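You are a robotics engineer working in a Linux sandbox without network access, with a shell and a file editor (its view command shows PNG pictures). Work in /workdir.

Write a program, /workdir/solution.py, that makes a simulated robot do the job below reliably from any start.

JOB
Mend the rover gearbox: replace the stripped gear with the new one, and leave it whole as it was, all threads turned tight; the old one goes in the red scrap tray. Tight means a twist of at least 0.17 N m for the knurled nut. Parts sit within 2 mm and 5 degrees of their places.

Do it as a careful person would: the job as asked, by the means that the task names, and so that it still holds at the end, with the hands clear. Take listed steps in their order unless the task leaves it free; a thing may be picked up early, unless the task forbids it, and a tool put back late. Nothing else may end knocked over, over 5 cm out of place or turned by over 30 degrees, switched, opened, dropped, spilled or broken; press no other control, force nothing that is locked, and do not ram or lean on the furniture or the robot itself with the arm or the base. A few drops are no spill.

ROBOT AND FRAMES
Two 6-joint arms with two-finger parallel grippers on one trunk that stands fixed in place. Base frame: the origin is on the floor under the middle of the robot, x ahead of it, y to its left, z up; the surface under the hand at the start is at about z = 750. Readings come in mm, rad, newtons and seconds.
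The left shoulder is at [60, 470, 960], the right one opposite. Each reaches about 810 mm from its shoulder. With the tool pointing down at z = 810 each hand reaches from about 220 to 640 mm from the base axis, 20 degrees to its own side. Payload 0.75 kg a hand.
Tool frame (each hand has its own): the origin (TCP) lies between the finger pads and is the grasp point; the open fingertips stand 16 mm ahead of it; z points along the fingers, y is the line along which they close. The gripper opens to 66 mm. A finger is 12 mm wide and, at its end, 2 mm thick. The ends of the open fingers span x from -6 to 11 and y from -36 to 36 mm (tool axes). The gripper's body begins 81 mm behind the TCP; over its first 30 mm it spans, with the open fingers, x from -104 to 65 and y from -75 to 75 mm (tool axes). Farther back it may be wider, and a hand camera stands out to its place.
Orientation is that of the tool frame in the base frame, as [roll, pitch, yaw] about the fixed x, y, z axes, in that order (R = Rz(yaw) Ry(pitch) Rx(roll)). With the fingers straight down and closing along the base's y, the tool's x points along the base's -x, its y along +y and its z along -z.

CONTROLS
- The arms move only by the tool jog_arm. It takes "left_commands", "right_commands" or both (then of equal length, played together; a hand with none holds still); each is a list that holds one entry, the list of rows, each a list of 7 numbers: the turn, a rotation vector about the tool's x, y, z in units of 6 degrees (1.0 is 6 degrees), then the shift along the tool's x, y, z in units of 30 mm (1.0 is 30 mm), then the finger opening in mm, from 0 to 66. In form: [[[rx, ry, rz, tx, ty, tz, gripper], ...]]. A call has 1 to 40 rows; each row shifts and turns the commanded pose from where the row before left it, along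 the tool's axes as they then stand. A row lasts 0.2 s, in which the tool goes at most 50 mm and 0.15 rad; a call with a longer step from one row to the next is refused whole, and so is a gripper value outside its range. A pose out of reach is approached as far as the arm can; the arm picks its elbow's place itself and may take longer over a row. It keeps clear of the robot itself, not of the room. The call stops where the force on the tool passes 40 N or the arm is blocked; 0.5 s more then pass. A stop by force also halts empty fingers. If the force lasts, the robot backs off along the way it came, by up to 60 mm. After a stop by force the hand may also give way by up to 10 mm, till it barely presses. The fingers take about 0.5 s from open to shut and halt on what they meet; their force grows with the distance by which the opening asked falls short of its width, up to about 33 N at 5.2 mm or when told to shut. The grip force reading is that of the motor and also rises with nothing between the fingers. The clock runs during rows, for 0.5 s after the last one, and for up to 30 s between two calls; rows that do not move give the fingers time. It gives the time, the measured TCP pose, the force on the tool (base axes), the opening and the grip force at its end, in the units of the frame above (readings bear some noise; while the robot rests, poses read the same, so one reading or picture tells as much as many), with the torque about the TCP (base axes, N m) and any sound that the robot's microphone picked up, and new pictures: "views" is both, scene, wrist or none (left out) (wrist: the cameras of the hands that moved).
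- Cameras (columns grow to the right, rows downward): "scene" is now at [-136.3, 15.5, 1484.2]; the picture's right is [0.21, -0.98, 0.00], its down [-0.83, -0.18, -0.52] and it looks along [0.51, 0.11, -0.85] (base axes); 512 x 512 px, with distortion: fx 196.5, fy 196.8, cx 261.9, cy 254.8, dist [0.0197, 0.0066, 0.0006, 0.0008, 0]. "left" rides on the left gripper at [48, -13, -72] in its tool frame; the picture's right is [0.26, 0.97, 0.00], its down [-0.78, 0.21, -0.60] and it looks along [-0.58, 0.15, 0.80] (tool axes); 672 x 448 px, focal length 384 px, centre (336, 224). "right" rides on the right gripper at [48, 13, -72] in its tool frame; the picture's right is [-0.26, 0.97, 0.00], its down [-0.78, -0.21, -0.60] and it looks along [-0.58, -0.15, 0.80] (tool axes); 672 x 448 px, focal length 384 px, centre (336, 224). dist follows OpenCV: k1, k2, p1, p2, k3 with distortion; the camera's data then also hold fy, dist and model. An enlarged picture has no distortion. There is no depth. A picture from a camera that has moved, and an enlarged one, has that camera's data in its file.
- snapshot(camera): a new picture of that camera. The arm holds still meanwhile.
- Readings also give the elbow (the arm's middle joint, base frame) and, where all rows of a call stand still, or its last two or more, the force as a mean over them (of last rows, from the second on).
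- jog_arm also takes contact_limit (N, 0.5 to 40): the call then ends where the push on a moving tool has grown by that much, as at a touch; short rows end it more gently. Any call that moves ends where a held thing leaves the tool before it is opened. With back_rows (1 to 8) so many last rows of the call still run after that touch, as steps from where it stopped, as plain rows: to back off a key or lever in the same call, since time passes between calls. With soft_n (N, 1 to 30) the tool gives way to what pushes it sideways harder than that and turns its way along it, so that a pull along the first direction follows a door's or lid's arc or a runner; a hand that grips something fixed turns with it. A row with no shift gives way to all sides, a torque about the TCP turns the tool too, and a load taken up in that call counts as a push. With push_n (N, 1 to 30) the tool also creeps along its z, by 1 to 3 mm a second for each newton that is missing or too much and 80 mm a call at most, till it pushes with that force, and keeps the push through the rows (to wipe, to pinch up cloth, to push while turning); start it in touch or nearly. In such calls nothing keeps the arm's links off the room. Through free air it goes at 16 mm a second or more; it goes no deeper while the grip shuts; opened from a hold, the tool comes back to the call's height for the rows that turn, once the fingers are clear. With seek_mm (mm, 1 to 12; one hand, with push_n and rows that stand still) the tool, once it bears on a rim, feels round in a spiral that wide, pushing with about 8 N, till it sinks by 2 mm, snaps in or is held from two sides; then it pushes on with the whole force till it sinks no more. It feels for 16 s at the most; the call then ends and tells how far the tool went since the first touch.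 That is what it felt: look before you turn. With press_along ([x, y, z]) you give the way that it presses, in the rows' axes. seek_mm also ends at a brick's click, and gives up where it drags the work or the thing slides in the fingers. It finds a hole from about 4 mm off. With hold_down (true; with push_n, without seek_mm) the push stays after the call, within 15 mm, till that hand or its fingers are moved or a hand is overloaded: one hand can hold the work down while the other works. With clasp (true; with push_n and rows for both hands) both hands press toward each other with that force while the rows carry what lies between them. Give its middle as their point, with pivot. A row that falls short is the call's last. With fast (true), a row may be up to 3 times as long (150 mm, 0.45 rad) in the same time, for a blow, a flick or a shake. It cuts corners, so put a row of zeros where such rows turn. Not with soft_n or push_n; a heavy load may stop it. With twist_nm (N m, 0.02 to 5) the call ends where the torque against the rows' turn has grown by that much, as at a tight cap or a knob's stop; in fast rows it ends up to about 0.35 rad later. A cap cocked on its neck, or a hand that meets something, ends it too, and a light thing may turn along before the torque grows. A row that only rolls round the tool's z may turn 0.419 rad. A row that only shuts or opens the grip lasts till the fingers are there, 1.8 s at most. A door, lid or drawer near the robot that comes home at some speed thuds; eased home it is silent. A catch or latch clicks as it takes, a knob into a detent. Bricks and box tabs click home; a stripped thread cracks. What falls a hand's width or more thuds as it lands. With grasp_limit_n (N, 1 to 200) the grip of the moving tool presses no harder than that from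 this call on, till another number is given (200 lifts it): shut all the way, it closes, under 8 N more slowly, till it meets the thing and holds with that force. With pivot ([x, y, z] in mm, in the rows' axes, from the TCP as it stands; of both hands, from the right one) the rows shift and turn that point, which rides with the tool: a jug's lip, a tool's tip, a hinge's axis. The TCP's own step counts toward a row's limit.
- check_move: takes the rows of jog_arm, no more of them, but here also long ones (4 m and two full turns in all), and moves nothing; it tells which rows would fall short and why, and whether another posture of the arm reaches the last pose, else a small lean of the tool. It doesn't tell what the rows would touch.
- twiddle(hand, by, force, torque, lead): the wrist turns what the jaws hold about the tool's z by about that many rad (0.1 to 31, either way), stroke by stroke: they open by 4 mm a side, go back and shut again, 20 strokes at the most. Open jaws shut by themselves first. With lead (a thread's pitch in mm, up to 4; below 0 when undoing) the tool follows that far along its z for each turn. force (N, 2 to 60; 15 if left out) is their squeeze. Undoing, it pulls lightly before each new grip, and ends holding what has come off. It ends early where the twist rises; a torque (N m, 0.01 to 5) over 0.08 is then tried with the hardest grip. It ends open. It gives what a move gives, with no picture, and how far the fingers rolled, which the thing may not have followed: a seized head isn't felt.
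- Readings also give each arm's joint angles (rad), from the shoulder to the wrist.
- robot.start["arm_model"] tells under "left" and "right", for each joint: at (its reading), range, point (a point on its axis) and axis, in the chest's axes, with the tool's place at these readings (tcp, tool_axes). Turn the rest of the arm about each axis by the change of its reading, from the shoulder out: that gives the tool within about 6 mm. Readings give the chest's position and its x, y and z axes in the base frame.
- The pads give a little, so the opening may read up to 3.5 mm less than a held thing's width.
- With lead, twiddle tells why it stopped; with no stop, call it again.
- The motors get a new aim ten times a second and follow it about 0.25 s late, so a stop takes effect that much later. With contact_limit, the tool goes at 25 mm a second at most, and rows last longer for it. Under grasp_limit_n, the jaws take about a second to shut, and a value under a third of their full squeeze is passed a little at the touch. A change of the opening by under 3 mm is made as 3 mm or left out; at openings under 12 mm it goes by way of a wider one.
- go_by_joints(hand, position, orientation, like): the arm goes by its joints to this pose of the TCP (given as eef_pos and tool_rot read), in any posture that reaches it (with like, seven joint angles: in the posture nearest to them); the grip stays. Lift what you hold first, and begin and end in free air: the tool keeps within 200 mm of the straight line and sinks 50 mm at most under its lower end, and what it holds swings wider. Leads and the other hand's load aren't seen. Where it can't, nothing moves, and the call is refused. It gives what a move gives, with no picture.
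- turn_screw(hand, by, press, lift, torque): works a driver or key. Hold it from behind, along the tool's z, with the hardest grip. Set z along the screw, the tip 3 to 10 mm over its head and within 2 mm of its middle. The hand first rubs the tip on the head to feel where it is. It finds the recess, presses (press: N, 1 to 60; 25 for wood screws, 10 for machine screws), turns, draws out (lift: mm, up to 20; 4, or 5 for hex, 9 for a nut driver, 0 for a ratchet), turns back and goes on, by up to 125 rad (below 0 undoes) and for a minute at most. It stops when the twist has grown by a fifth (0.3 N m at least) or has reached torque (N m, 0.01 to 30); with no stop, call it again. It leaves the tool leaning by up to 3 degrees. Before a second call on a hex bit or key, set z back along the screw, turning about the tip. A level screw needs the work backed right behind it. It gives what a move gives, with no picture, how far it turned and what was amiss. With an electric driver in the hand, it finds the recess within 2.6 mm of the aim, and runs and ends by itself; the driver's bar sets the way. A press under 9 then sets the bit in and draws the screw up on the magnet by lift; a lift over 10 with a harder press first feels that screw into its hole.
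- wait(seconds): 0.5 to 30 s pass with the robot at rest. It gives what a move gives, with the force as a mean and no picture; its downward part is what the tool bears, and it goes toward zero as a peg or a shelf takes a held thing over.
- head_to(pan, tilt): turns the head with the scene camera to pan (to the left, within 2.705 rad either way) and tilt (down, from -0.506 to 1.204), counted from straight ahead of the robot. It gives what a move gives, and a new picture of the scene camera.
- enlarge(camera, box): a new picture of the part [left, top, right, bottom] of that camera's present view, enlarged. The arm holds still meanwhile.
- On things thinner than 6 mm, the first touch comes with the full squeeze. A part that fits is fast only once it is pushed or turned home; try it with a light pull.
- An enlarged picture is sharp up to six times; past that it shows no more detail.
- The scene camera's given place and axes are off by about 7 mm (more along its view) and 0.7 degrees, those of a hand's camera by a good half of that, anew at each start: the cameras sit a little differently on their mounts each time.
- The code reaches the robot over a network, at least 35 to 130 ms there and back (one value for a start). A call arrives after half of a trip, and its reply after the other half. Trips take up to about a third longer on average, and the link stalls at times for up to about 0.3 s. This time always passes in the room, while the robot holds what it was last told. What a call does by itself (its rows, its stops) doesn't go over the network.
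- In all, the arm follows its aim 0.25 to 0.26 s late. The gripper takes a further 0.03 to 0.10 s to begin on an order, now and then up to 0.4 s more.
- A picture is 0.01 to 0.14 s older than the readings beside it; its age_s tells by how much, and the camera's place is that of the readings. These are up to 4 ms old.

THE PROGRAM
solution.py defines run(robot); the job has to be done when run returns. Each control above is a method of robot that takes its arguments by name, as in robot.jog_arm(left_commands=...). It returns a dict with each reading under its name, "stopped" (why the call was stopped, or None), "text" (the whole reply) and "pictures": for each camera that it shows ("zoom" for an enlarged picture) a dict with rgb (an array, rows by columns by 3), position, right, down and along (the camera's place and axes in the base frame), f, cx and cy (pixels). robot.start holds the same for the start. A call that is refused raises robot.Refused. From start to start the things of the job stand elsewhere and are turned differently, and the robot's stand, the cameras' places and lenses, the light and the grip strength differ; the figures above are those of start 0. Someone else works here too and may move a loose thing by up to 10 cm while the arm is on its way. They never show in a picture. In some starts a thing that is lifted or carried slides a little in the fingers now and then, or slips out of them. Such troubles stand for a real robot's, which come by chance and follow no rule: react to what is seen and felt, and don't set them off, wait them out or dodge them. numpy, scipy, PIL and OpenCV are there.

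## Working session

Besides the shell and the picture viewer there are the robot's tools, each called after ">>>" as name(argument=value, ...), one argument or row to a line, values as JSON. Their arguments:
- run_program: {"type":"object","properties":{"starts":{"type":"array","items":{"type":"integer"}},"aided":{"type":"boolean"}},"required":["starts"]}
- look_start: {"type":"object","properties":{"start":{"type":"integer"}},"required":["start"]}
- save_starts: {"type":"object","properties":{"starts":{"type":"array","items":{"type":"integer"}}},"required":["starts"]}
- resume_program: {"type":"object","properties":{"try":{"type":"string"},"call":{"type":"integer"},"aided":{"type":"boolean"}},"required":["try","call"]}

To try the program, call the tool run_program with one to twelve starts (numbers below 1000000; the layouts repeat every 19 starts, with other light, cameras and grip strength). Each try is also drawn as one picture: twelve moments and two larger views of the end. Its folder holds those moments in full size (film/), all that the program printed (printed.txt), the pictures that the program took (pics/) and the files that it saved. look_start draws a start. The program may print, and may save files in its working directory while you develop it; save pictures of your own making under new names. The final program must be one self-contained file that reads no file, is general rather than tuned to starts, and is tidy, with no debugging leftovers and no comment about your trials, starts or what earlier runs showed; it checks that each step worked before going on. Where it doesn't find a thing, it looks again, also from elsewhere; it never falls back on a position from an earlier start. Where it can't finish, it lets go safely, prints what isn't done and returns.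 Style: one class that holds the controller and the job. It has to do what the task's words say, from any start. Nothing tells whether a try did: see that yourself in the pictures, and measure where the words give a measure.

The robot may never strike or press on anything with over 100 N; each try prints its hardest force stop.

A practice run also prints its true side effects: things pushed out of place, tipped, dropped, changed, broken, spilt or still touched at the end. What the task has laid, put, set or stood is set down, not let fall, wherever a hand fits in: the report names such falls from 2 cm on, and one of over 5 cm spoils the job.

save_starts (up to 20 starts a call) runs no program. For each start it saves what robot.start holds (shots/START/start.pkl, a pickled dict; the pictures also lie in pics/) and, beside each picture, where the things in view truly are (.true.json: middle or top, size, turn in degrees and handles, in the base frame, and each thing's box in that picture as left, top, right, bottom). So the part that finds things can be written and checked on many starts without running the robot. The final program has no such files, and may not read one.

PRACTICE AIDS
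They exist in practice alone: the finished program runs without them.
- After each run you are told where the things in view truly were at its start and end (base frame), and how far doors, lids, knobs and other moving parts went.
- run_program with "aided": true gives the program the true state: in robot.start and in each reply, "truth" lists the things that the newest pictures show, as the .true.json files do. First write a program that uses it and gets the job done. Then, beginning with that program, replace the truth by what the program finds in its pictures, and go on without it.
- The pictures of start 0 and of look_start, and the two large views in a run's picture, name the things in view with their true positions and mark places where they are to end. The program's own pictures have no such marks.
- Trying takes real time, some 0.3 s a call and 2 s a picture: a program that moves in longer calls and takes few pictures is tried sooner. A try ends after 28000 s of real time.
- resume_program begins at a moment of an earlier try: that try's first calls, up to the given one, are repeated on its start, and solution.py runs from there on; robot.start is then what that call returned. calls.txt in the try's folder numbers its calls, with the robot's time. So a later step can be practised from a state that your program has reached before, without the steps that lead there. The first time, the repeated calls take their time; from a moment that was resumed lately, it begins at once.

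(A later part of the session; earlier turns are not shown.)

```bash
cd /workdir; ls; ls dev runs; cat dev/vis0.py; cat dev/vis1.py
```

```text
dev
mont.py
pics
runs
shots
solution.py
start0
tab.py
dev:
base0.py
exp1.py
kin.py
lm.py
poses1.pkl
poses2.pkl
t1.py
t2.py
t3.py
t4.py
t5.py
t6.py
t7.py
vis0.py
vis1.py

runs:
002_start1
003_start0
004_start0
005_start1
005_start4
005_start8
006_start0
006_start11
006_start5
007_start0
008_start0
import numpy as np, cv2
from scipy.spatial.transform import Rotation as Rot
def frame(R=np.eye(3),p=(0,0,0)):
    T=np.eye(4);T[:3,:3]=R;T[:3,3]=p;return T
def inv(T): return frame(T[:3,:3].T,-T[:3,:3].T@T[:3,3])
def expm(v): return frame(Rot.from_rotvec(v[:3]).as_matrix(),v[3:])
def logm(T): return np.r_[Rot.from_matrix(T[:3,:3]).as_rotvec(),T[:3,3]]
def app(T,P): return P@T[:3,:3].T+T[:3,3]
def campose(p):
    return frame(Rot.from_matrix(np.c_[p['right'],p['down'],p['along']]).as_matrix(),p['position'])
def toolpose(o,h): return frame(Rot.from_euler('xyz',o[h+'_tool_rot']).as_matrix(),o[h+'_eef_pos'])
def proj(pic,Pc):
    return Pc[:,:2]/np.maximum(Pc[:,2:],1)*pic['f']+[pic['cx']-.5,pic['cy']-.5]
def seg(a,b,n):
    a=np.array(a,float);b=np.array(b,float);t=(np.arange(n)[:,None]+.5)/n
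    return a+(b-a)*t,np.tile((b-a)/np.linalg.norm(b-a),(n,1))
def circ(x,y,z,r,n):
    a=np.arange(n)*2*np.pi/n
    return np.c_[x+r*np.cos(a),y+r*np.sin(a),np.full(n,z)],np.c_[-np.sin(a),np.cos(a),0*a]
def rect(hx,hy,z,nx,ny,cut=0):
    s=[seg((hx,-hy+cut,z),(hx,hy-cut,z),ny),seg((hx-cut,hy,z),(-hx+cut,hy,z),nx),seg((-hx,hy-cut,z),(-hx,-hy+cut,z),ny),seg((-hx+cut,-hy,z),(hx-cut,-hy,z),nx)]
    return np.vstack([a for a,b in s]),np.vstack([b for a,b in s])
def hidden(P,eye,solids,shrink=.4):
    D=eye-P;out=np.zeros(len(P),bool)
    D=np.where(np.abs(D)<1e-9,1e-9,D)
    for s in solids:
        if s[0]=='box':
            lo=np.array(s[1])+shrink;hi=np.array(s[2])-shrink
            a=(lo-P)/D;b=(hi-P)/D
            t0=np.minimum(a,b).max(1);t1=np.maximum(a,b).min(1)
        else:
            _,x,y,r,z0,z1=s
            a=(z0+shrink-P[:,2])/D[:,2];b=(z1-shrink-P[:,2])/D[:,2]
            q=P[:,:2]-[x,y];A=(D[:,:2]**2).sum(1);B=(q*D[:,:2]).sum(1);C=(q**2).sum(1)-(r-shrink)**2
            disc=B*B-A*C;rt=np.sqrt(np.maximum(disc,0))
            t0=np.maximum(np.minimum(a,b),(-B-rt)/A);t1=np.where(disc>0,np.minimum(np.maximum(a,b),(-B+rt)/A),-1)
        out|=(t1>np.maximum(t0,0))&(t0<1)
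    return out
def prep(rgb): return cv2.GaussianBlur(np.sqrt(rgb.astype(np.float32)+6)*16,(0,0),.7)
def profiles(img,uv,nrm,reach):
    t=np.arange(-reach-1,reach+1.01,.5);tan=nrm[:,::-1]*[1,-1]
    acc=0
    for k in (-1.5,0,1.5):
        m=(uv+k*tan)[:,None]+t[None,:,None]*nrm[:,None]
        acc=acc+cv2.remap(img,m.astype(np.float32),None,cv2.INTER_LINEAR,borderMode=cv2.BORDER_REPLICATE)/3
    g=np.linalg.norm(acc[:,4:]-acc[:,:-4],axis=2)/2
    return t[2:-2],g
def peaks(t,g,k=4,floor=3):
    c=g[:,1:-1];l=g[:,:-2];r=g[:,2:]
    s=np.where((c>l)&(c>=r)&(c>floor),c,0)
    i=np.argsort(-s,1)[:,:k];tk=lambda a:np.take_along_axis(a,i,1)
    off=t[1:-1][i]+.25*(tk(l)-tk(r))/np.minimum(tk(l)-2*tk(c)+tk(r),-1e-6)
    return off,tk(s)
def geom(pic,T,P,Tn):
    Pc=app(T,P);uv=proj(pic,Pc);d=proj(pic,Pc+.1*Tn@T[:3,:3].T)-uv
    d/=np.linalg.norm(d,axis=1,keepdims=True)+1e-12
    return Pc,uv,d[:,::-1]*[1,-1]
def usable(pic,T,P,solids,mask):
    Pc=app(T,P);uv=proj(pic,Pc);H,W=pic['rgb'].shape[:2]
    ok=(Pc[:,2]>20)&(uv[:,0]>4)&(uv[:,0]<W-5)&(uv[:,1]>4)&(uv[:,1]<H-5)&~hidden(P,inv(T)[:3,3],solids)
    if mask is not None:
        i=np.clip(uv.round().astype(int),0,[W-1,H-1]);ok&=mask[i[:,1],i[:,0]]==0
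    return ok
def fit(pic,img,T,P,Tn,solids,mask,reaches=(12,6,3,2),prior=(.1,10)):
    T0=T.copy()
    for reach in reaches:
        ok=usable(pic,T,P,solids,mask);p=P[ok]
        Pc,uv,n=geom(pic,T,p,Tn[ok])
        off,st=peaks(*profiles(img,uv,n,reach))
        for sig in (reach*.6,reach*.45,reach*.3,reach*.3):
            Pc=app(T,p);d=((proj(pic,Pc)-uv)*n).sum(1)
            e=off-d[:,None];sc=np.minimum(st,20)/20/(1+(e/sig)**2)**2
            b=sc.argmax(1);ar=np.arange(len(b));e=e[ar,b];w=sc[ar,b]
            g=np.c_[n,-(n*Pc[:,:2]).sum(1)/Pc[:,2]]*pic['f']/Pc[:,2:]
            g=g@T[:3,:3];Jm=np.c_[np.cross(p,g),g]
            L=np.diag([1/prior[0]**2]*3+[1/prior[1]**2]*3)
            H=Jm.T@(Jm*w[:,None])+L
            T=T@expm(np.linalg.solve(H,Jm.T@(w*e)-L@logm(inv(T0)@T)))
    return T,dict(ok=ok,e=e,w=w,uv=uv+n*off[ar,b][:,None],n=n,H=H)
def coarse(pic,img,T,P,Tn,solids,mask,reach=50,rolls=(-6,-4,-2,0,2,4,6)):
    small=cv2.GaussianBlur(img,(0,0),1.5)
    gx=cv2.Sobel(small,cv2.CV_32F,1,0)/8;gy=cv2.Sobel(small,cv2.CV_32F,0,1)/8
    maps=[]
    for k in range(8):
        a=k*np.pi/8;m=np.linalg.norm(gx*np.cos(a)+gy*np.sin(a),axis=2);o=np.linalg.norm(-gx*np.sin(a)+gy*np.cos(a),axis=2)
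        m=np.clip(m-o,0,8)
        if mask is not None: m[mask>0]=0
        maps.append(cv2.GaussianBlur(cv2.dilate(m,np.ones((3,3))),(0,0),1.5))
    maps=np.array(maps);H,W=img.shape[:2];best=(-1,)
    ok=~hidden(P,inv(T)[:3,3],solids);p=P[ok][::2];tn=Tn[ok][::2]
    g=np.arange(-reach,reach+1,4)/pic['f']
    for r in rolls:
        Rs=Rot.from_rotvec([[a,b,np.radians(r)] for a in g for b in g]).as_matrix()
        Pc,uv,n=geom(pic,frame(Rs[len(Rs)//2])@T,p,tn);k=np.round(np.arctan2(n[:,1],n[:,0])/(np.pi/8)).astype(int)%8
        Q=np.einsum('rij,nj->rni',Rs,app(T,p));u=proj(pic,Q.reshape(-1,3)).reshape(len(Rs),-1,2).round().astype(int)
        ins=(u[...,0]>=0)&(u[...,0]<W)&(u[...,1]>=0)&(u[...,1]<H)
        s=(maps[k[None],u[...,1].clip(0,H-1),u[...,0].clip(0,W-1)]*ins).sum(1)
        if s.max()>best[0]: best=(s.max(),Rs[s.argmax()])
    return frame(best[1])@T
def draw(pic,T,P,solids,info=None,scale=1,im=None,col=(0,0,255)):
    if im is None: im=cv2.resize(pic['rgb'][:,:,::-1].copy(),None,fx=scale,fy=scale,interpolation=cv2.INTER_CUBIC)
    ok=usable(pic,T,P,solids,None)
    for u in proj(pic,app(T,P[ok])): cv2.circle(im,tuple((((u+.5)*scale-.5)*16).round().astype(int)),12,col,-1,cv2.LINE_AA,4)
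    return im
def search(pic,img,T,P,Tn,solids,mask,reach=52,rolls=(-6,-3,0,3,6),depths=(-12,-6,0,6,12),keep=6):
    small=cv2.GaussianBlur(img,(0,0),1.2)
    gx=cv2.Sobel(small,cv2.CV_32F,1,0)/8;gy=cv2.Sobel(small,cv2.CV_32F,0,1)/8
    maps=[]
    for k in range(8):
        a=k*np.pi/8;m=np.linalg.norm(gx*np.cos(a)+gy*np.sin(a),axis=2);o=np.linalg.norm(-gx*np.sin(a)+gy*np.cos(a),axis=2)
        m=np.clip(m-o,0,8)
        if mask is not None: m[mask>0]=0
        maps.append(cv2.GaussianBlur(cv2.dilate(m,np.ones((3,3))),(0,0),1.5))
    maps=np.array(maps);H,W=img.shape[:2];c=[]
    ok=~hidden(P,inv(T)[:3,3],solids);p=P[ok][::2];tn=Tn[ok][::2]
    g=np.arange(-reach,reach+1,4)/pic['f'];G=Rot.from_rotvec([[a,b,0] for a in g for b in g]).as_matrix()
    for r in rolls:
      for dz in depths:
        T1=expm([0,0,np.radians(r),0,0,0])@T@frame(p=(0,0,dz))
        Pc,uv,n=geom(pic,T1,p,tn);k=np.round(np.arctan2(n[:,1],n[:,0])/(np.pi/8)).astype(int)%8
        Q=Pc@G.transpose(0,2,1);u=proj(pic,Q.reshape(-1,3)).reshape(len(G),-1,2).round().astype(int)
        ins=(u[...,0]>=0)&(u[...,0]<W)&(u[...,1]>=0)&(u[...,1]<H)
        s=(maps[k[None],u[...,1].clip(0,H-1),u[...,0].clip(0,W-1)]*ins).sum(1)
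        c.append((s.max(),frame(G[s.argmax()])@T1))
    c.sort(key=lambda a:-a[0])
    r=[fit(pic,img,t,P,Tn,solids,mask,(12,8,8,5,3,2)) for _,t in c[:keep]]
    return max(r,key=lambda a:a[1]['w'].sum())
import numpy as np, cv2
from scipy.spatial.transform import Rotation as Rot
from vis0 import frame,inv,expm,logm,app,campose,toolpose,proj,hidden,prep,peaks
ANY=(0,0,0);DARK=(.58,.58,.58);LIGHT=(-.58,-.58,-.58);GREEN=(.5,-.8,.3);YELLOW=(-.8,.2,.5)
def seg(a,b,n,cue=ANY):
    a=np.array(a,float);b=np.array(b,float);t=(np.arange(n)[:,None]+.5)/n
    return np.c_[a+(b-a)*t,np.tile((b-a)/np.linalg.norm(b-a),(n,1)),np.tile(cue,(n,1))]
def circ(x,y,z,r,n,cue=ANY,a0=0,span=2*np.pi):
    a=a0+(np.arange(n)+.5)*span/n
    return np.c_[x+r*np.cos(a),y+r*np.sin(a),np.full(n,z),-np.sin(a),np.cos(a),0*a,np.tile(cue,(n,1))]
def rect(hx,hy,z,nx,ny,cue=ANY,cut=0):
    return np.vstack([seg((hx,-hy+cut,z),(hx,hy-cut,z),ny,cue),seg((hx-cut,hy,z),(-hx+cut,hy,z),nx,cue),seg((-hx,hy-cut,z),(-hx,-hy+cut,z),ny,cue),seg((-hx+cut,-hy,z),(hx-cut,-hy,z),nx,cue)])
def geom(pic,T,E):
    Pc=app(T,E[:,:3]);uv=proj(pic,Pc);d=proj(pic,Pc+.1*E[:,3:6]@T[:3,:3].T)-uv
    d/=np.linalg.norm(d,axis=1,keepdims=True)+1e-12
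    return Pc,uv,d[:,::-1]*[-1,1]
def profiles(img,uv,nrm,cue,reach):
    t=np.arange(-reach-1,reach+1.01,.5);tan=nrm[:,::-1]*[1,-1]
    acc=0
    for k in (-1.5,0,1.5):
        m=(uv+k*tan)[:,None]+t[None,:,None]*nrm[:,None]
        acc=acc+cv2.remap(img,m.astype(np.float32),None,cv2.INTER_LINEAR,borderMode=cv2.BORDER_REPLICATE)/3
    g=(acc[:,4:]-acc[:,:-4])/2
    return t[2:-2],np.where(cue.any(1)[:,None],np.einsum('ntc,nc->nt',g,cue),np.linalg.norm(g,axis=2))
def usable(pic,T,P,solids,mask):
    P=P[:,:3];Pc=app(T,P);uv=proj(pic,Pc);H,W=pic['rgb'].shape[:2]
    ok=(Pc[:,2]>20)&(uv[:,0]>4)&(uv[:,0]<W-5)&(uv[:,1]>4)&(uv[:,1]<H-5)&~hidden(P,inv(T)[:3,3],solids)
    if mask is not None:
        i=np.clip(uv.round().astype(int),0,[W-1,H-1]);ok&=mask[i[:,1],i[:,0]]==0
    return ok
def fit(pic,img,T,E,solids,mask,reaches=(12,6,3,2),prior=(.1,10)):
    T0=T.copy();L=np.diag([1/prior[0]**2]*3+[1/prior[1]**2]*3)
    for reach in reaches:
        ok=usable(pic,T,E,solids,mask);e_=E[ok];p=e_[:,:3]
        if ok.sum()<5: return T,dict(w=np.zeros(1),H=np.zeros((6,6)))
        Pc,uv,n=geom(pic,T,e_)
        off,st=peaks(*profiles(img,uv,n,e_[:,6:9],reach),floor=2)
        for sig in (reach*.6,reach*.45,reach*.3,reach*.3):
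            Pc=app(T,p);d=((proj(pic,Pc)-uv)*n).sum(1)
            e=off-d[:,None];sc=np.minimum(st,10)/10/(1+(e/sig)**2)**2
            b=sc.argmax(1);ar=np.arange(len(b));e=e[ar,b];w=sc[ar,b]
            g=np.c_[n,-(n*Pc[:,:2]).sum(1)/Pc[:,2]]*pic['f']/Pc[:,2:]
            g=g@T[:3,:3];Jm=np.c_[np.cross(p,g),g]
            H=Jm.T@(Jm*w[:,None])
            T=T@expm(np.linalg.solve(H+L,Jm.T@(w*e)-L@logm(inv(T0)@T)))
    return T,dict(ok=ok,e=e,w=w,uv=uv+n*off[ar,b][:,None],n=n,H=H)
def draw(pic,T,P,solids,scale=1,im=None,col=(0,0,255),mask=None):
    if im is None: im=cv2.resize(pic['rgb'][:,:,::-1].copy(),None,fx=scale,fy=scale,interpolation=cv2.INTER_CUBIC)
    ok=usable(pic,T,P,solids,mask)
    for u in proj(pic,app(T,P[ok,:3])): cv2.circle(im,tuple((((u+.5)*scale-.5)*16).round().astype(int)),12,col,-1,cv2.LINE_AA,4)
    return im
def darkmask(pic): return cv2.dilate(cv2.morphologyEx(((pic['rgb'].max(2)<80)&(np.ptp(pic['rgb'],axis=2)<25)).astype(np.uint8),cv2.MORPH_OPEN,np.ones((15,15))),np.ones((11,11)))
def multi(pic,img,T,E,sol,mask,n=12,s=(.015,3),seed=0,reaches=(12,8,5,3,2)):
    rng=np.random.default_rng(seed);r=[]
    for k in range(n):
        t=expm(np.r_[rng.normal(0,s[0],3),rng.normal(0,s[1],3)]*(k>0))@T
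        r.append(fit(pic,img,t,E,sol,mask,reaches))
    return max(r,key=lambda a:a[1]['w'].sum())
```

```bash
cd /workdir; cat dev/kin.py dev/exp1.py dev/base0.py; cat solution.py | head -80; cat mont.py dev/lm.py
```

```text
import numpy as np
from scipy.spatial.transform import Rotation as Rot
def fk(m,q,chest=np.array([0,0,960.])):
    T=np.eye(4)
    for i in (0,1,3,4,5,6):
        R=Rot.from_rotvec(np.array(m['axis'][i])/np.linalg.norm(m['axis'][i])*(q[i]-m['at'][i])).as_matrix()
        A=np.eye(4);A[:3,:3]=R;A[:3,3]=m['point'][i]-R@m['point'][i]
        T=T@A
    B=np.eye(4);B[:3,:3]=np.array(m['tool_axes']).T;B[:3,3]=m['tcp']
    T=T@B;T[:3,3]+=chest
    return T
import numpy as np, cv2, pickle, os
from scipy.spatial.transform import Rotation as Rot
np.set_printoptions(suppress=True,linewidth=200)
def frame(R=np.eye(3),p=(0,0,0)):
    T=np.eye(4);T[:3,:3]=R;T[:3,3]=p;return T
def inv(T): return frame(T[:3,:3].T,-T[:3,:3].T@T[:3,3])
def rotvec(R): return cv2.Rodrigues(np.ascontiguousarray(R[:3,:3]))[0].ravel()
def rotm(v): return cv2.Rodrigues(np.array(v,float))[0]
K=[0,1,3,4,5,6]
class J:
    def __init__(s,r):
        s.r=r;s.o=r.start;s.M=r.start['arm_model'];s.cmd={h:s.tool(h) for h in ('left','right')};s.qc={h:s.q(h) for h in s.cmd}
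    def tool(s,h): return frame(Rot.from_euler('xyz',s.o[h+'_tool_rot']).as_matrix(),s.o[h+'_eef_pos'])
    def q(s,h): return s.ik(h,s.tool(h),np.array(s.o[h+'_joint angles'])[K])
    def fk(s,h,q):
        m=s.M[h];T=frame(p=s.r.start['chest position']);ax=[];pt=[]
        for k,i in enumerate(K):
            a=np.array(m['axis'][i]);a/=np.linalg.norm(a);p=np.array(m['point'][i])
            ax.append(T[:3,:3]@a);pt.append(T[:3,:3]@p+T[:3,3])
            R=rotm(a*(q[k]-m['at'][i]));T=T@frame(R,p-R@p)
        T=T@frame(Rot.from_matrix(np.array(m['tool_axes']).T).as_matrix(),m['tcp']);ax=np.array(ax)
        return T,np.c_[ax,np.cross(ax,T[:3,3]-pt)].T
    def ik(s,h,G,q):
        for i in range(30):
            T,Jm=s.fk(h,q);e=np.r_[rotvec(G[:3,:3]@T[:3,:3].T),G[:3,3]-T[:3,3]]
            d=np.linalg.solve(Jm,e);q=q+d/max(1,np.abs(d).max()/.2)
            if np.abs(d).max()<1e-6: break
        return q
    def goq(s,h,q,n,still=0):
        rows=[]
        for k in range(n):
            T=s.fk(h,s.qc[h]+(q-s.qc[h])*(k+1)/n)[0];D=inv(s.cmd[h])@T;s.cmd[h]=T
            rows.append([*map(float,rotvec(D)/np.radians(6)),*map(float,D[:3,3]/30),66])
        s.qc[h]=q
        s.o=s.r.jog_arm(**{h+'_commands':[rows+[[0,0,0,0,0,0,66]]*still]})
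        return s.qc[h]-s.q(h)
def down(yaw=0,pitch=0):
    return (Rot.from_euler('z',yaw,degrees=True)*Rot.from_euler('y',pitch,degrees=True)).as_matrix()@np.diag([-1.,1,-1])
def run(robot):
    j=J(robot);out=[]
    print(os.getcwd(),os.path.exists('/workdir/dev/kin.py'))
    for h,sg in (('left',1),('right',-1)):
        for P,yaw in (([420,sg*60,920],-60*sg),([300,sg*250,900],0)):
            q0=j.ik(h,frame(down(yaw),P),j.q(h));e=j.goq(h,q0,16);print(h,P,(e*1000).round(1))
            for a in (6,12,18,24,20,16,12,8,4,0,-6,-12,-18,-24,-20,-16,-12,-8,-4,0,6):
                e=j.goq(h,q0+a*.001*np.array([1,-1,1,1,1,1]),1)
                out.append((h,P,a,e,j.q(h),j.o[h+'_ft_force'],j.o[h+'_wrist_torque'],j.fk(h,j.q(h))[1]))
    pickle.dump(out,open('log.pkl','wb'))
import numpy as np, cv2, pickle, os
from scipy.spatial.transform import Rotation as Rot
np.set_printoptions(suppress=True,linewidth=200)
class J:
    def __init__(s, robot):
        s.r=robot; s.o=robot.start; s.grip={'left':66,'right':66}
        s.cmd={h:s.pose(h) for h in s.grip}; s.log=[robot.start]
    def pose(s,h):
        return np.array(s.o[h+'_eef_pos'],float), Rot.from_euler('xyz',s.o[h+'_tool_rot']).as_matrix()
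    def rows(s,h,p,R,step=40,turn=0.13):
        p0,R0=s.cmd[h]
        rv=Rot.from_matrix(R0.T@R).as_rotvec()
        n=int(max(1,np.ceil(np.linalg.norm(p-p0)/step),np.ceil(np.linalg.norm(rv)/turn)))
        out=[];Rc=R0
        for i in range(n):
            out.append([*(rv/n/np.radians(6)),*(Rc.T@(p-p0)/n/30),s.grip[h]])
            Rc=Rc@Rot.from_rotvec(rv/n).as_matrix()
        s.cmd[h]=(p,R)
        return [[float(v) for v in r] for r in out]
    def rep(s,h,tag=''):
        q,Q=s.pose(h);p,R=s.cmd[h]
        s.o['cmd']=dict(s.cmd); s.o['hand']=h; s.log.append(s.o)
        print(tag,h[0],p.round(1),'err',(q-p).round(1),np.degrees(Rot.from_matrix(Q@R.T).as_rotvec()).round(2),s.o['stopped'],s.o[h+'_ft_force'],s.o[h+'_wrist_torque'],s.o['t'])
    def move(s,h,p,R,still=1,**k):
        p=np.array(p,float)
        s.o=s.r.jog_arm(**{h+'_commands':[s.rows(h,p,R)+[[0,0,0,0,0,0,s.grip[h]]]*still]},**k)
        s.rep(h)
        return s.o
    def save(s): pickle.dump(s.log,open('log.pkl','wb'))
def down(yaw=0,pitch=0):
    return (Rot.from_euler('z',yaw,degrees=True)*Rot.from_euler('y',pitch,degrees=True)).as_matrix()@np.diag([-1.,1,-1])
import numpy as np, cv2, pickle, os
from scipy.spatial.transform import Rotation as Rot
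np.set_printoptions(suppress=True,linewidth=200)
def frame(R=np.eye(3),p=(0,0,0)):
    T=np.eye(4);T[:3,:3]=R;T[:3,3]=p;return T
def inv(T): return frame(T[:3,:3].T,-T[:3,:3].T@T[:3,3])
def rotvec(R): return cv2.Rodrigues(np.ascontiguousarray(R[:3,:3]))[0].ravel()
def rotm(v): return cv2.Rodrigues(np.array(v,float))[0]
K=[0,1,3,4,5,6]
class J:
    def __init__(s,r):
        s.r=r;s.o=r.start;s.M=r.start['arm_model'];s.cmd={h:s.tool(h) for h in ('left','right')};s.qc={h:s.q(h) for h in s.cmd}
    def tool(s,h): return frame(Rot.from_euler('xyz',s.o[h+'_tool_rot']).as_matrix(),s.o[h+'_eef_pos'])
    def q(s,h): return s.ik(h,s.tool(h),np.array(s.o[h+'_joint angles'])[K])
    def fk(s,h,q):
        m=s.M[h];T=frame(p=s.r.start['chest position']);ax=[];pt=[]
        for k,i in enumerate(K):
            a=np.array(m['axis'][i]);a/=np.linalg.norm(a);p=np.array(m['point'][i])
            ax.append(T[:3,:3]@a);pt.append(T[:3,:3]@p+T[:3,3])
            R=rotm(a*(q[k]-m['at'][i]));T=T@frame(R,p-R@p)
        T=T@frame(Rot.from_matrix(np.array(m['tool_axes']).T).as_matrix(),m['tcp']);ax=np.array(ax)
        return T,np.c_[ax,np.cross(ax,T[:3,3]-pt)].T
    def ik(s,h,G,q):
        for i in range(30):
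            T,Jm=s.fk(h,q);e=np.r_[rotvec(G[:3,:3]@T[:3,:3].T),G[:3,3]-T[:3,3]]
            d=np.linalg.solve(Jm,e);q=q+d/max(1,np.abs(d).max()/.2)
            if np.abs(d).max()<1e-6: break
        return q
    def goq(s,h,q,n,still=0):
        rows=[]
        for k in range(n):
            T=s.fk(h,s.qc[h]+(q-s.qc[h])*(k+1)/n)[0];D=inv(s.cmd[h])@T;s.cmd[h]=T
            rows.append([*map(float,rotvec(D)/np.radians(6)),*map(float,D[:3,3]/30),66])
        s.qc[h]=q
        s.o=s.r.jog_arm(**{h+'_commands':[rows+[[0,0,0,0,0,0,66]]*still]})
        return s.qc[h]-s.q(h)
def down(yaw=0,pitch=0):
    return (Rot.from_euler('z',yaw,degrees=True)*Rot.from_euler('y',pitch,degrees=True)).as_matrix()@np.diag([-1.,1,-1])
def run(robot):
    j=J(robot);h='left'
    q0=j.ik(h,frame(down(-60),[420,60,920]),j.q(h));e=j.goq(h,q0,16)
    raw=lambda:((np.array(j.o[h+'_joint angles'])[K]-q0)*1000).round().astype(int)
    for name,row,n in (('zero',[0,0,0,0,0,0],4),('x',[0,0,0,1/30,0,0],12),('y',[0,0,0,0,1/30,0],10),('rz',[0,0,.03,0,0,0],12),('ry',[0,.02,0,0,0,0],14)):
        print(name)
        for i in range(n):
            j.o=robot.jog_arm(left_commands=[[row+[66]]])
            print(raw(),np.round(j.o[h+'_ft_force']).astype(int),j.o[h+'_eef_pos'],j.o[h+'_tool_rot'])
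import sys,cv2,numpy as np,os
def mont(files,out,cols=2,scale=1.0,labels=None):
    ims=[cv2.imread(f) if isinstance(f,str) else f for f in files]
    ims=[cv2.resize(i,None,fx=scale,fy=scale,interpolation=cv2.INTER_AREA if scale<1 else cv2.INTER_CUBIC) for i in ims]
    H=max(i.shape[0] for i in ims);W=max(i.shape[1] for i in ims)
    rows=(len(ims)+cols-1)//cols
    g=np.zeros((rows*H,cols*W,3),np.uint8)
    for k,i in enumerate(ims):
        i=i.copy()
        lab=labels[k] if labels else ('/'.join(files[k].split('/')[-3:]).replace('/pics','')[:-4] if isinstance(files[k],str) else str(k))
        cv2.putText(i,lab,(3,14),0,.45,(0,0,0),3);cv2.putText(i,lab,(3,14),0,.45,(0,255,255),1)
        g[k//cols*H:k//cols*H+i.shape[0],k%cols*W:k%cols*W+i.shape[1]]=i
    cv2.imwrite(out,g)
if __name__=='__main__':
    mont(sys.argv[3:],'/workdir/pics/m.png',int(sys.argv[1]),float(sys.argv[2]))
import sys,pickle,cv2
sys.path.insert(0,'/workdir')
from mont import mont
L=pickle.load(open(sys.argv[1]+'/log.pkl','rb'))
idx=[int(a) for a in sys.argv[4:]]
ims=[list(L[i]['pictures'].values())[-1]['rgb'][:,:,::-1].copy() for i in idx]
mont(ims,'/workdir/pics/m.png',int(sys.argv[2]),float(sys.argv[3]),[str(i) for i in idx])
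```

```bash
cd /workdir; cat dev/t4.py; cat dev/t5.py; cat dev/t6.py dev/t7.py; cat shots/0/pics/000_scene.true.json 2>/dev/null | head -c 3000; ls shots/0 shots/0/pics
```

```text
import sys,pickle;sys.path[:0]=['/workdir','/workdir/dev']
from vis1 import *;from kin import fk
from scipy.optimize import least_squares
np.set_printoptions(suppress=True,linewidth=200)
g=dict(bx=40,by=100,bz=5,lx=28,ly=84,lz=66,lz0=59,cx=26,nr=11.3,nh=3,nz=113,hr=8,hh=3,hz=112,ph=3,py=15,hy=-20,ny=72,cz0=89,b0=0)
def model(g):
    c=[rect(g['cx'],84,99,12,36,GREEN),rect(g['cx'],84,g['cz0'],12,36,GREEN),circ(0,g['py'],99,g['ph'],12,DARK),circ(0,g['hy'],g['hz'],g['hr'],24,ANY),circ(0,g['hy'],g['hz'],g['hh'],12,DARK),
       rect(g['bx'],g['by'],g['b0'],12,30,DARK,10),rect(g['bx'],g['by'],g['bz'],12,30,ANY,10),rect(g['lx'],g['ly'],g['lz'],8,24,ANY,8),rect(g['lx'],g['ly'],g['lz0'],8,24,ANY,8)]
    for y in (g['ny'],-g['ny']): c+=[circ(0,y,g['nz'],g['nr'],30,LIGHT),circ(0,y,g['nz'],g['nh'],12,DARK)]
    return np.vstack(c)
sol=[('box',(-26,-84,89),(26,84,99)),('box',(-28,-84,59),(28,84,66)),('box',(-40,-100,0),(40,100,5)),('cyl',0,72,12.5,99,112.5),('cyl',0,-72,12.5,99,112.5),('cyl',0,-20,8,99,112)]
p1=pickle.load(open('dev/poses1.pkl','rb'));G=frame(p=(370,45,750))
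MOUNT={'left':frame(Rot.from_matrix(np.array([[.26,.97,0],[-.78,.21,-.6],[-.58,.15,.8]]).T).as_matrix(),(48.2,-13,-72.5)),'right':frame(Rot.from_matrix(np.array([[-.26,.97,0],[-.78,-.21,-.6],[-.58,-.15,.8]]).T).as_matrix(),(48.2,13,-72.5))}
V=[]
for s in (1,4,8):
    L=pickle.load(open(f'runs/005_start{s}/log.pkl','rb'))
    for h in ('left','right'):
        idx=[i for i in range(len(L)) if (s,i) in p1 and L[i]['hand']==h]
        M=L[0]['arm_model'][h]
        def pred(x,o):
            q=np.array(o[h+'_joint angles'])+np.insert(x[:6],2,0)
            return fk(M,q)@MOUNT[h]@expm(x[6:12])
        def res(x):
            r=[logm(inv(pred(x,L[i]))@G@inv(p1[s,i][0]))*[100,100,100,.5,.5,.5] for i in idx]
            return np.r_[np.ravel(r),x[:6]*10,x[6:9]*100,x[9:]/4]
        x=least_squares(res,np.zeros(12),loss='cauchy').x
        for i in idx:
            pic=L[i]['pictures'][h];img=prep(pic['rgb']);mask=darkmask(pic)
            T,inf=multi(pic,img,inv(pred(x,L[i]))@G,model(g),sol,mask,6,(.008,1.5))
            V.append(dict(s=s,i=i,h=h,pic=pic,img=img,mask=mask,T=T,inf=inf,o=L[i],M=M))
keys=list(g)
for it in range(5):
    A=np.zeros((len(keys),)*2);b=np.zeros(len(keys));E=model(g);dE=[model({**g,k:g[k]+1})[:,:3]-E[:,:3] for k in keys]
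    for v in V:
        v['T'],inf=fit(v['pic'],v['img'],v['T'],E,sol,v['mask'],(5,3,3) if it<3 else (3,2));v['inf']=inf
        if inf['w'].sum()<70: continue
        T=v['T'];p=E[inf['ok'],:3];Pc=app(T,p);n=inf['n'];e=((inf['uv']-proj(v['pic'],Pc))*n).sum(1);w=inf['w']
        gg=(np.c_[n,-(n*Pc[:,:2]).sum(1)/Pc[:,2]]*v['pic']['f']/Pc[:,2:])@T[:3,:3];Jp=np.c_[np.cross(p,gg),gg];Jg=np.array([(d[inf['ok']]*gg).sum(1) for d in dE]).T
        W=w[:,None];Hpp=Jp.T@(W*Jp)+1e-6*np.eye(6);Hpg=Jp.T@(W*Jg)
        A+=Jg.T@(W*Jg)-Hpg.T@np.linalg.solve(Hpp,Hpg);b+=Jg.T@(w*e)-Hpg.T@np.linalg.solve(Hpp,Jp.T@(w*e))
    d=np.linalg.solve(A+np.eye(len(keys)),b)
    for k,x in zip(keys,d): g[k]+=x
    print({k:round(float(x),2) for k,x in g.items()},np.mean([v['inf']['w'].mean() for v in V]))
pickle.dump([{k:v[k] for k in ('s','i','h','T','inf','M')}|{'o':{k:x for k,x in v['o'].items() if k!='pictures'}} for v in V],open('dev/poses2.pkl','wb'))
from mont import mont
mont([draw(V[k]['pic'],V[k]['T'],model(g),sol,1.2,mask=V[k]['mask']) for k in (4,11,22,34)],'pics/m.png',2)
import sys,pickle;sys.path[:0]=['/workdir','/workdir/dev']
from vis1 import *;from kin import fk
from scipy.optimize import least_squares
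np.set_printoptions(suppress=True,linewidth=200)
V=pickle.load(open('dev/poses2.pkl','rb'));G=frame(p=(370,45,750))
L0=pickle.load(open('shots/0/start.pkl','rb'))
for h in ('left','right'):
    A=[inv(toolpose(d,h))@campose(d['pictures'][h]) for d in [pickle.load(open(f'shots/{s}/start.pkl','rb')) for s in range(19)]]
    print(h,Rot.from_matrix([a[:3,:3] for a in A]).mean().as_matrix().T.round(4).tolist(),np.mean([a[:3,3] for a in A],0),np.std([a[:3,3] for a in A],0))
    globals()['M'+h]=frame(Rot.from_matrix([a[:3,:3] for a in A]).mean().as_matrix(),np.mean([a[:3,3] for a in A],0))
for s in (1,4,8):
  for h in ('left','right'):
    W=[v for v in V if v['s']==s and v['h']==h and v['inf']['w'].sum()>45 and not (s==8 and v['i'] in (30,31))]
    def pred(x,v):
        q=np.array(v['o'][h+'_joint angles']);
        return toolpose(v['o'],h)@inv(fk(v['M'],q))@fk(v['M'],q+np.insert(x[:6],2,0))@globals()['M'+h]@expm(x[6:12])
    def dv(x,v): return logm(inv(v['T'])@inv(pred(x,v))@G)
    def res(x):
        r=[np.linalg.cholesky(np.linalg.inv(np.linalg.inv(v['inf']['H'])*1+np.diag([.002**2]*3+[.3**2]*3))).T@dv(x,v) for v in W]
        return np.r_[np.ravel(r),x[:6]/.05,x[6:9]/.007,x[9:]/4]
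    x=least_squares(res,np.zeros(12),loss='soft_l1').x
    print(s,h,'q',np.degrees(x[:6]).round(2),'mount',np.degrees(x[6:9]).round(2),(globals()['M'+h][:3,:3]@x[9:]).round(1))
    R=[]
    for v in W:
        C=G@inv(v['T']);Cp=pred(x,v);m=inv(globals()['M'+h]@expm(x[6:12]))
        R.append(np.r_[np.degrees(logm(C@inv(Cp))[:3]),(C@m)[:3,3]-(Cp@m)[:3,3]])
        if s==1: print('   ',v['i'],R[-1].round(1),int(v['inf']['w'].sum()),v['o'][h+'_joint angles'])
    print('  std',np.std(R,0).round(2))
import sys,pickle;sys.path[:0]=['/workdir','/workdir/dev']
from vis1 import *
from scipy.optimize import least_squares
from mont import mont
np.set_printoptions(suppress=True,linewidth=200)
RL=np.array([[0.256, 0.9667, 0], [-0.7756, 0.2055, -0.5968], [-0.577, 0.1527, 0.8023]]).T
def mount(h):
    R=RL.copy();s=1 if h=='left' else -1
    if s<0: R=np.diag([1,-1,1])@R@np.diag([-1,1,1])
    return frame(Rot.from_matrix(R).as_matrix(),(48.4,-12.7*s,-72.8))
F=dict(x0=-6,x1=6,ax=14,az=-15,dx=-8,dy=15,t=2)
def fingers(F,gap):
    E=[]
    for s in (-1,1):
        y=s*gap/2
        A=(F['ax'],y,F['az']);B=(F['x1'],y,16);C=(F['x0'],y,16);C2=(F['x0'],y+s*F['t'],16);D=(F['dx'],y+s*F['dy'],-15)
        for a,b,n in ((A,B,20),(B,C,8),(C2,D,20)):
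            if s>0: a,b=b,a
            E.append(seg(a,b,n,DARK))
    return np.vstack(E)
if __name__=='__main__':
  ims=[]
  for s in (1,4):
    L=pickle.load(open(f'runs/005_start{s}/log.pkl','rb'))
    for i in (2,3,4):
        o=L[i];h=o['hand'];pic=o['pictures'][h];gap=o[h+'_finger_gap']
        m=(pic['rgb'].max(2)<100).astype(np.uint8);m=cv2.morphologyEx(m,cv2.MORPH_OPEN,np.ones((3,3)))
        for c in cv2.findContours(m,cv2.RETR_EXTERNAL,cv2.CHAIN_APPROX_NONE)[0]:
            if cv2.contourArea(c)>8000: print(s,gap,cv2.approxPolyDP(c,1.5,True)[:,0].tolist())
        ims.append(draw(pic,inv(mount(h)),fingers(F,gap),[]))
  mont(ims,'pics/m.png',3,.8)
import sys,pickle;sys.path[:0]=['/workdir','/workdir/dev']
from vis1 import *
from t6 import mount
from mont import mont
from scipy.optimize import least_squares
np.set_printoptions(suppress=True,linewidth=200)
def fingers(F,gap):
    E=[]
    for s in (-1,1):
        y=s*gap/2
        A=(F['ax'],y+s*F['ay'],-30);B=B2=(F['x1'],y+s*F['by'],F['bz']);C=(F['x0'],y+s*F['cy'],16);C2=(F['x0'],y+s*F['t'],16);D=(F['dx'],y+s*F['dy'],-15)
        for a,b,n in ((A,B2,20),(B,C,10),(C2,D,20)):
            if s>0: a,b=b,a
            E.append(seg(a,b,n+2,DARK)[1:-1])
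    return np.vstack(E)
pic=dict(f=383.6,cx=336,cy=224);T=inv(mount('left'))
obs={66:[(1,0,(484,447)),(1,0,(439,214)),(1,1,(439,214)),(1,1,(452,188)),(1,2,(452,188)),(1,2,(626,261)),(-1,0,(116,358)),(-1,0,(210,167)),(-1,1,(210,167)),(-1,1,(212,133)),(-1,2,(205,132)),(-1,2,(46,157))],
40:[(1,0,(428,447)),(1,0,(397,209)),(1,1,(397,209)),(1,1,(409,178)),(1,2,(409,178)),(1,2,(590,291)),(-1,0,(258,179)),(-1,0,(191,353)),(-1,1,(258,179)),(-1,1,(263,144)),(-1,2,(257,143)),(-1,2,(23,204))],
20:[(1,0,(382,447)),(1,0,(364,199)),(1,1,(364,199)),(1,1,(374,170)),(1,2,(374,170)),(1,2,(565,300)),(-1,0,(295,184)),(-1,0,(226,409)),(-1,1,(295,184)),(-1,1,(300,153)),(-1,2,(294,152)),(-1,2,(127,211))]}
F=dict(x0=8.8,x1=-1,bz=16,ax=-17.7,ay=4.6,by=0,cy=0,t=2,dx=15.1,dy=15.3);keys=list(F)
def res(x):
    f=dict(zip(keys,x[3:]));r=[]
    for gap,O in obs.items():
        E=fingers(f,gap);Pc,uv,n=geom(pic,T@frame(p=x[:3]),E)
        for s,k,u in O:
            i=(0 if s<0 else 50)+(0,20,30)[k]+4;r.append((np.array(u)-uv[i])@n[i])
    return np.r_[r,x[:3]/4,(x[3:]-list(F.values()))/[2,2,5,30,1,1,1,1,2,20,20]]

V=[]
def add(o,h,tag):
    pic=o['pictures'][h];V.append(dict(pic=pic,img=prep(pic['rgb']),gap=o[h+'_finger_gap'],h=h,tag=tag))
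for s in range(19):
    d=pickle.load(open(f'shots/{s}/start.pkl','rb'))
    for h in ('left','right'): add(d,h,(s,h))
for s in (1,4,8):
    L=pickle.load(open(f'runs/005_start{s}/log.pkl','rb'))
    for i in (2,3,4,23,24,25): add(L[i],L[i]['hand'],(s,L[i]['hand']))
def fitm(v,F,T,reaches):
    # prior about the nominal mount, in tool axes
    return fit(v['pic'],v['img'],T,fingers(F,v['gap']),[],None,reaches,prior=(.0005,10))
for v in V:
    T0=inv(mount(v['h']))
    c=[fitm(v,F,T0@frame(p=(a,b,c)),(16,10,6,3)) for a in (-7,0,7) for b in (-6,0,6) for c in (-7,0,7)]
    v['T'],v['inf']=max(c,key=lambda a:a[1]['w'].sum())
for it in range(8):
    n_=len(keys);A=np.zeros((n_,n_));b=np.zeros(n_);tags=sorted({v['tag'] for v in V})
    for tag in tags:
        W=[v for v in V if v['tag']==tag];Hpp=np.diag([1/.007**2]*3+[1/4**2]*3)*.1;T=W[0]['T'];T0=inv(mount(tag[1]))
        # prior on the camera's own place and axes
        Ad=np.zeros((6,6));d0=logm(inv(T@inv(T0)))
        for k in range(6): Ad[:,k]=(logm(inv(T@expm(np.eye(6)[k]*1e-4)@inv(T0)))-d0)/1e-4
        bp=-Ad.T@Hpp@d0;Hpp=Ad.T@Hpp@Ad;Hpg=np.zeros((6,n_))
        for v in W:
            E=fingers(F,v['gap']);dE=[fingers({**F,k:F[k]+.1},v['gap'])[:,:3]-E[:,:3] for k in keys]
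            ok=usable(v['pic'],T,E,[],None);Pc,uv,n=geom(v['pic'],T,E[ok]);off,st=peaks(*profiles(v['img'],uv,n,E[ok,6:],4),floor=4)
            sc=np.minimum(st,15)/15/(1+(off/(2 if it<4 else .8))**2)**2;bb=sc.argmax(1);ar=np.arange(len(bb));e=off[ar,bb];w=sc[ar,bb];v['q']=w.mean()
            gg=(np.c_[n,-(n*Pc[:,:2]).sum(1)/Pc[:,2]]*383.6/Pc[:,2:])@T[:3,:3];Jp=np.c_[np.cross(E[ok,:3],gg),gg];Jg=np.array([(d[ok]*gg).sum(1)*10 for d in dE]).T
            Hpp+=Jp.T@(w[:,None]*Jp);Hpg+=Jp.T@(w[:,None]*Jg);bp+=Jp.T@(w*e);A+=Jg.T@(w[:,None]*Jg);b+=Jg.T@(w*e)
        A-=Hpg.T@np.linalg.solve(Hpp,Hpg);b-=Hpg.T@np.linalg.solve(Hpp,bp);W[0]['lin']=(Hpp,Hpg,bp)
    d=np.linalg.solve(A+np.eye(n_)*.1,b)
    for k,x in zip(keys,d): F[k]+=x
    D=[]
    for tag in tags:
        W=[v for v in V if v['tag']==tag];Hpp,Hpg,bp=W[0]['lin'];T=W[0]['T']@expm(np.linalg.solve(Hpp,bp-Hpg@d))
        for v in W: v['T']=T
        D.append(np.r_[np.degrees(logm(inv(T@mount(tag[1])))[:3]),inv(T)[:3,3]-mount(tag[1])[:3,3],W[0]['q']])
        if it==7 and tag[0] in (1,4,8): print(tag,D[-1].round(2))
    print({k:round(float(x),2) for k,x in F.items()})
print(np.mean(D,0).round(2),np.std(D,0).round(2),np.sort(np.array(D)[:,6]).round(2))
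mont([draw(V[k]['pic'],V[k]['T'],fingers(F,V[k]['gap']),[]) for k in (0,5,39,40,42,43)],'pics/m.png',3,.8)
{"time_s": 0.0, "things": [{"name": "double gear", "centre": [420.0, 110.0, 827.0], "size": [47.0, 47.0, 20.0], "yaw": -90.0, "tilt": 0, "foot_top_z": [817.0, 837.0]}, {"name": "new gear", "centre": [372.0, -147.0, 767.0], "size": [51.0, 51.0, 35.0], "yaw": -156.0, "tilt": 0, "foot_top_z": [750.0, 785.0], "box": [318, 247, 330, 258]}, {"name": "gearbox cover", "centre": [420.0, 95.0, 844.0], "size": [168.0, 52.0, 10.0], "yaw": -90.0, "tilt": 0, "foot_top_z": [839.0, 849.0], "box": [252, 214, 293, 230]}, {"name": "knurled nut", "centre": [420.0, 167.0, 856.0], "size": [25.0, 25.0, 14.0], "yaw": -90.0, "tilt": 0, "foot_top_z": [849.0, 863.0], "box": [253, 214, 260, 220]}, {"name": "knurled nut", "centre": [420.0, 23.0, 856.0], "size": [25.0, 25.0, 14.0], "yaw": -90.0, "tilt": 0, "foot_top_z": [849.0, 863.0], "box": [286, 219, 293, 226]}, {"name": "stripped gear", "centre": [422.0, 75.0, 844.0], "size": [51.0, 47.0, 35.0], "yaw": -90.0, "tilt": 0, "foot_top_z": [827.0, 862.0], "box": [272, 219, 279, 229]}, {"name": "red scrap tray", "top": [300.0, -9.0, 754.0], "size": [110.0, 90.0], "yaw": 9.0}, {"name": "scrap tray", "centre": [300.0, -9.0, 765.0], "size": [120.0, 100.0, 30.0], "yaw": 9.0, "tilt": 0, "foot_top_z": [750.0, 780.0], "box": [278, 245, 304, 274]}, {"name": "red jumper lead", "centre": [461.0, 297.0, 752.0], "corners": [[505.0, 289.0, 752.0], [448.0, 351.0, 752.0], [405.0, 308.0, 752.0], [455.0, 236.0, 752.0]], "top_z": 752.0, "box": [221, 215, 245, 230]}, {"name": "leaflet", "centre": [656.0, 168.0, 883.0], "size": [420.0, 193.0, 265.0], "yaw": -92.0, "tilt": 0, "foot_top_z": [750.0, 1015.0], "box": [223, 136, 320, 219]}, {"name": "black jumper lead", "centre":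 [405.0, 540.0, 752.0], "corners": [[437.0, 510.0, 752.0], [438.0, 582.0, 752.0], [369.0, 585.0, 752.0], [356.0, 504.0, 752.0]], "top_z": 752.0, "box": [170, 214, 192, 231]}]}shots/0:
pics
start.pkl

shots/0/pics:
000_left.json
000_left.png
000_left.true.json
000_right.json
000_right.png
000_right.true.json
000_scene.json
000_scene.png
000_scene.true.json
```

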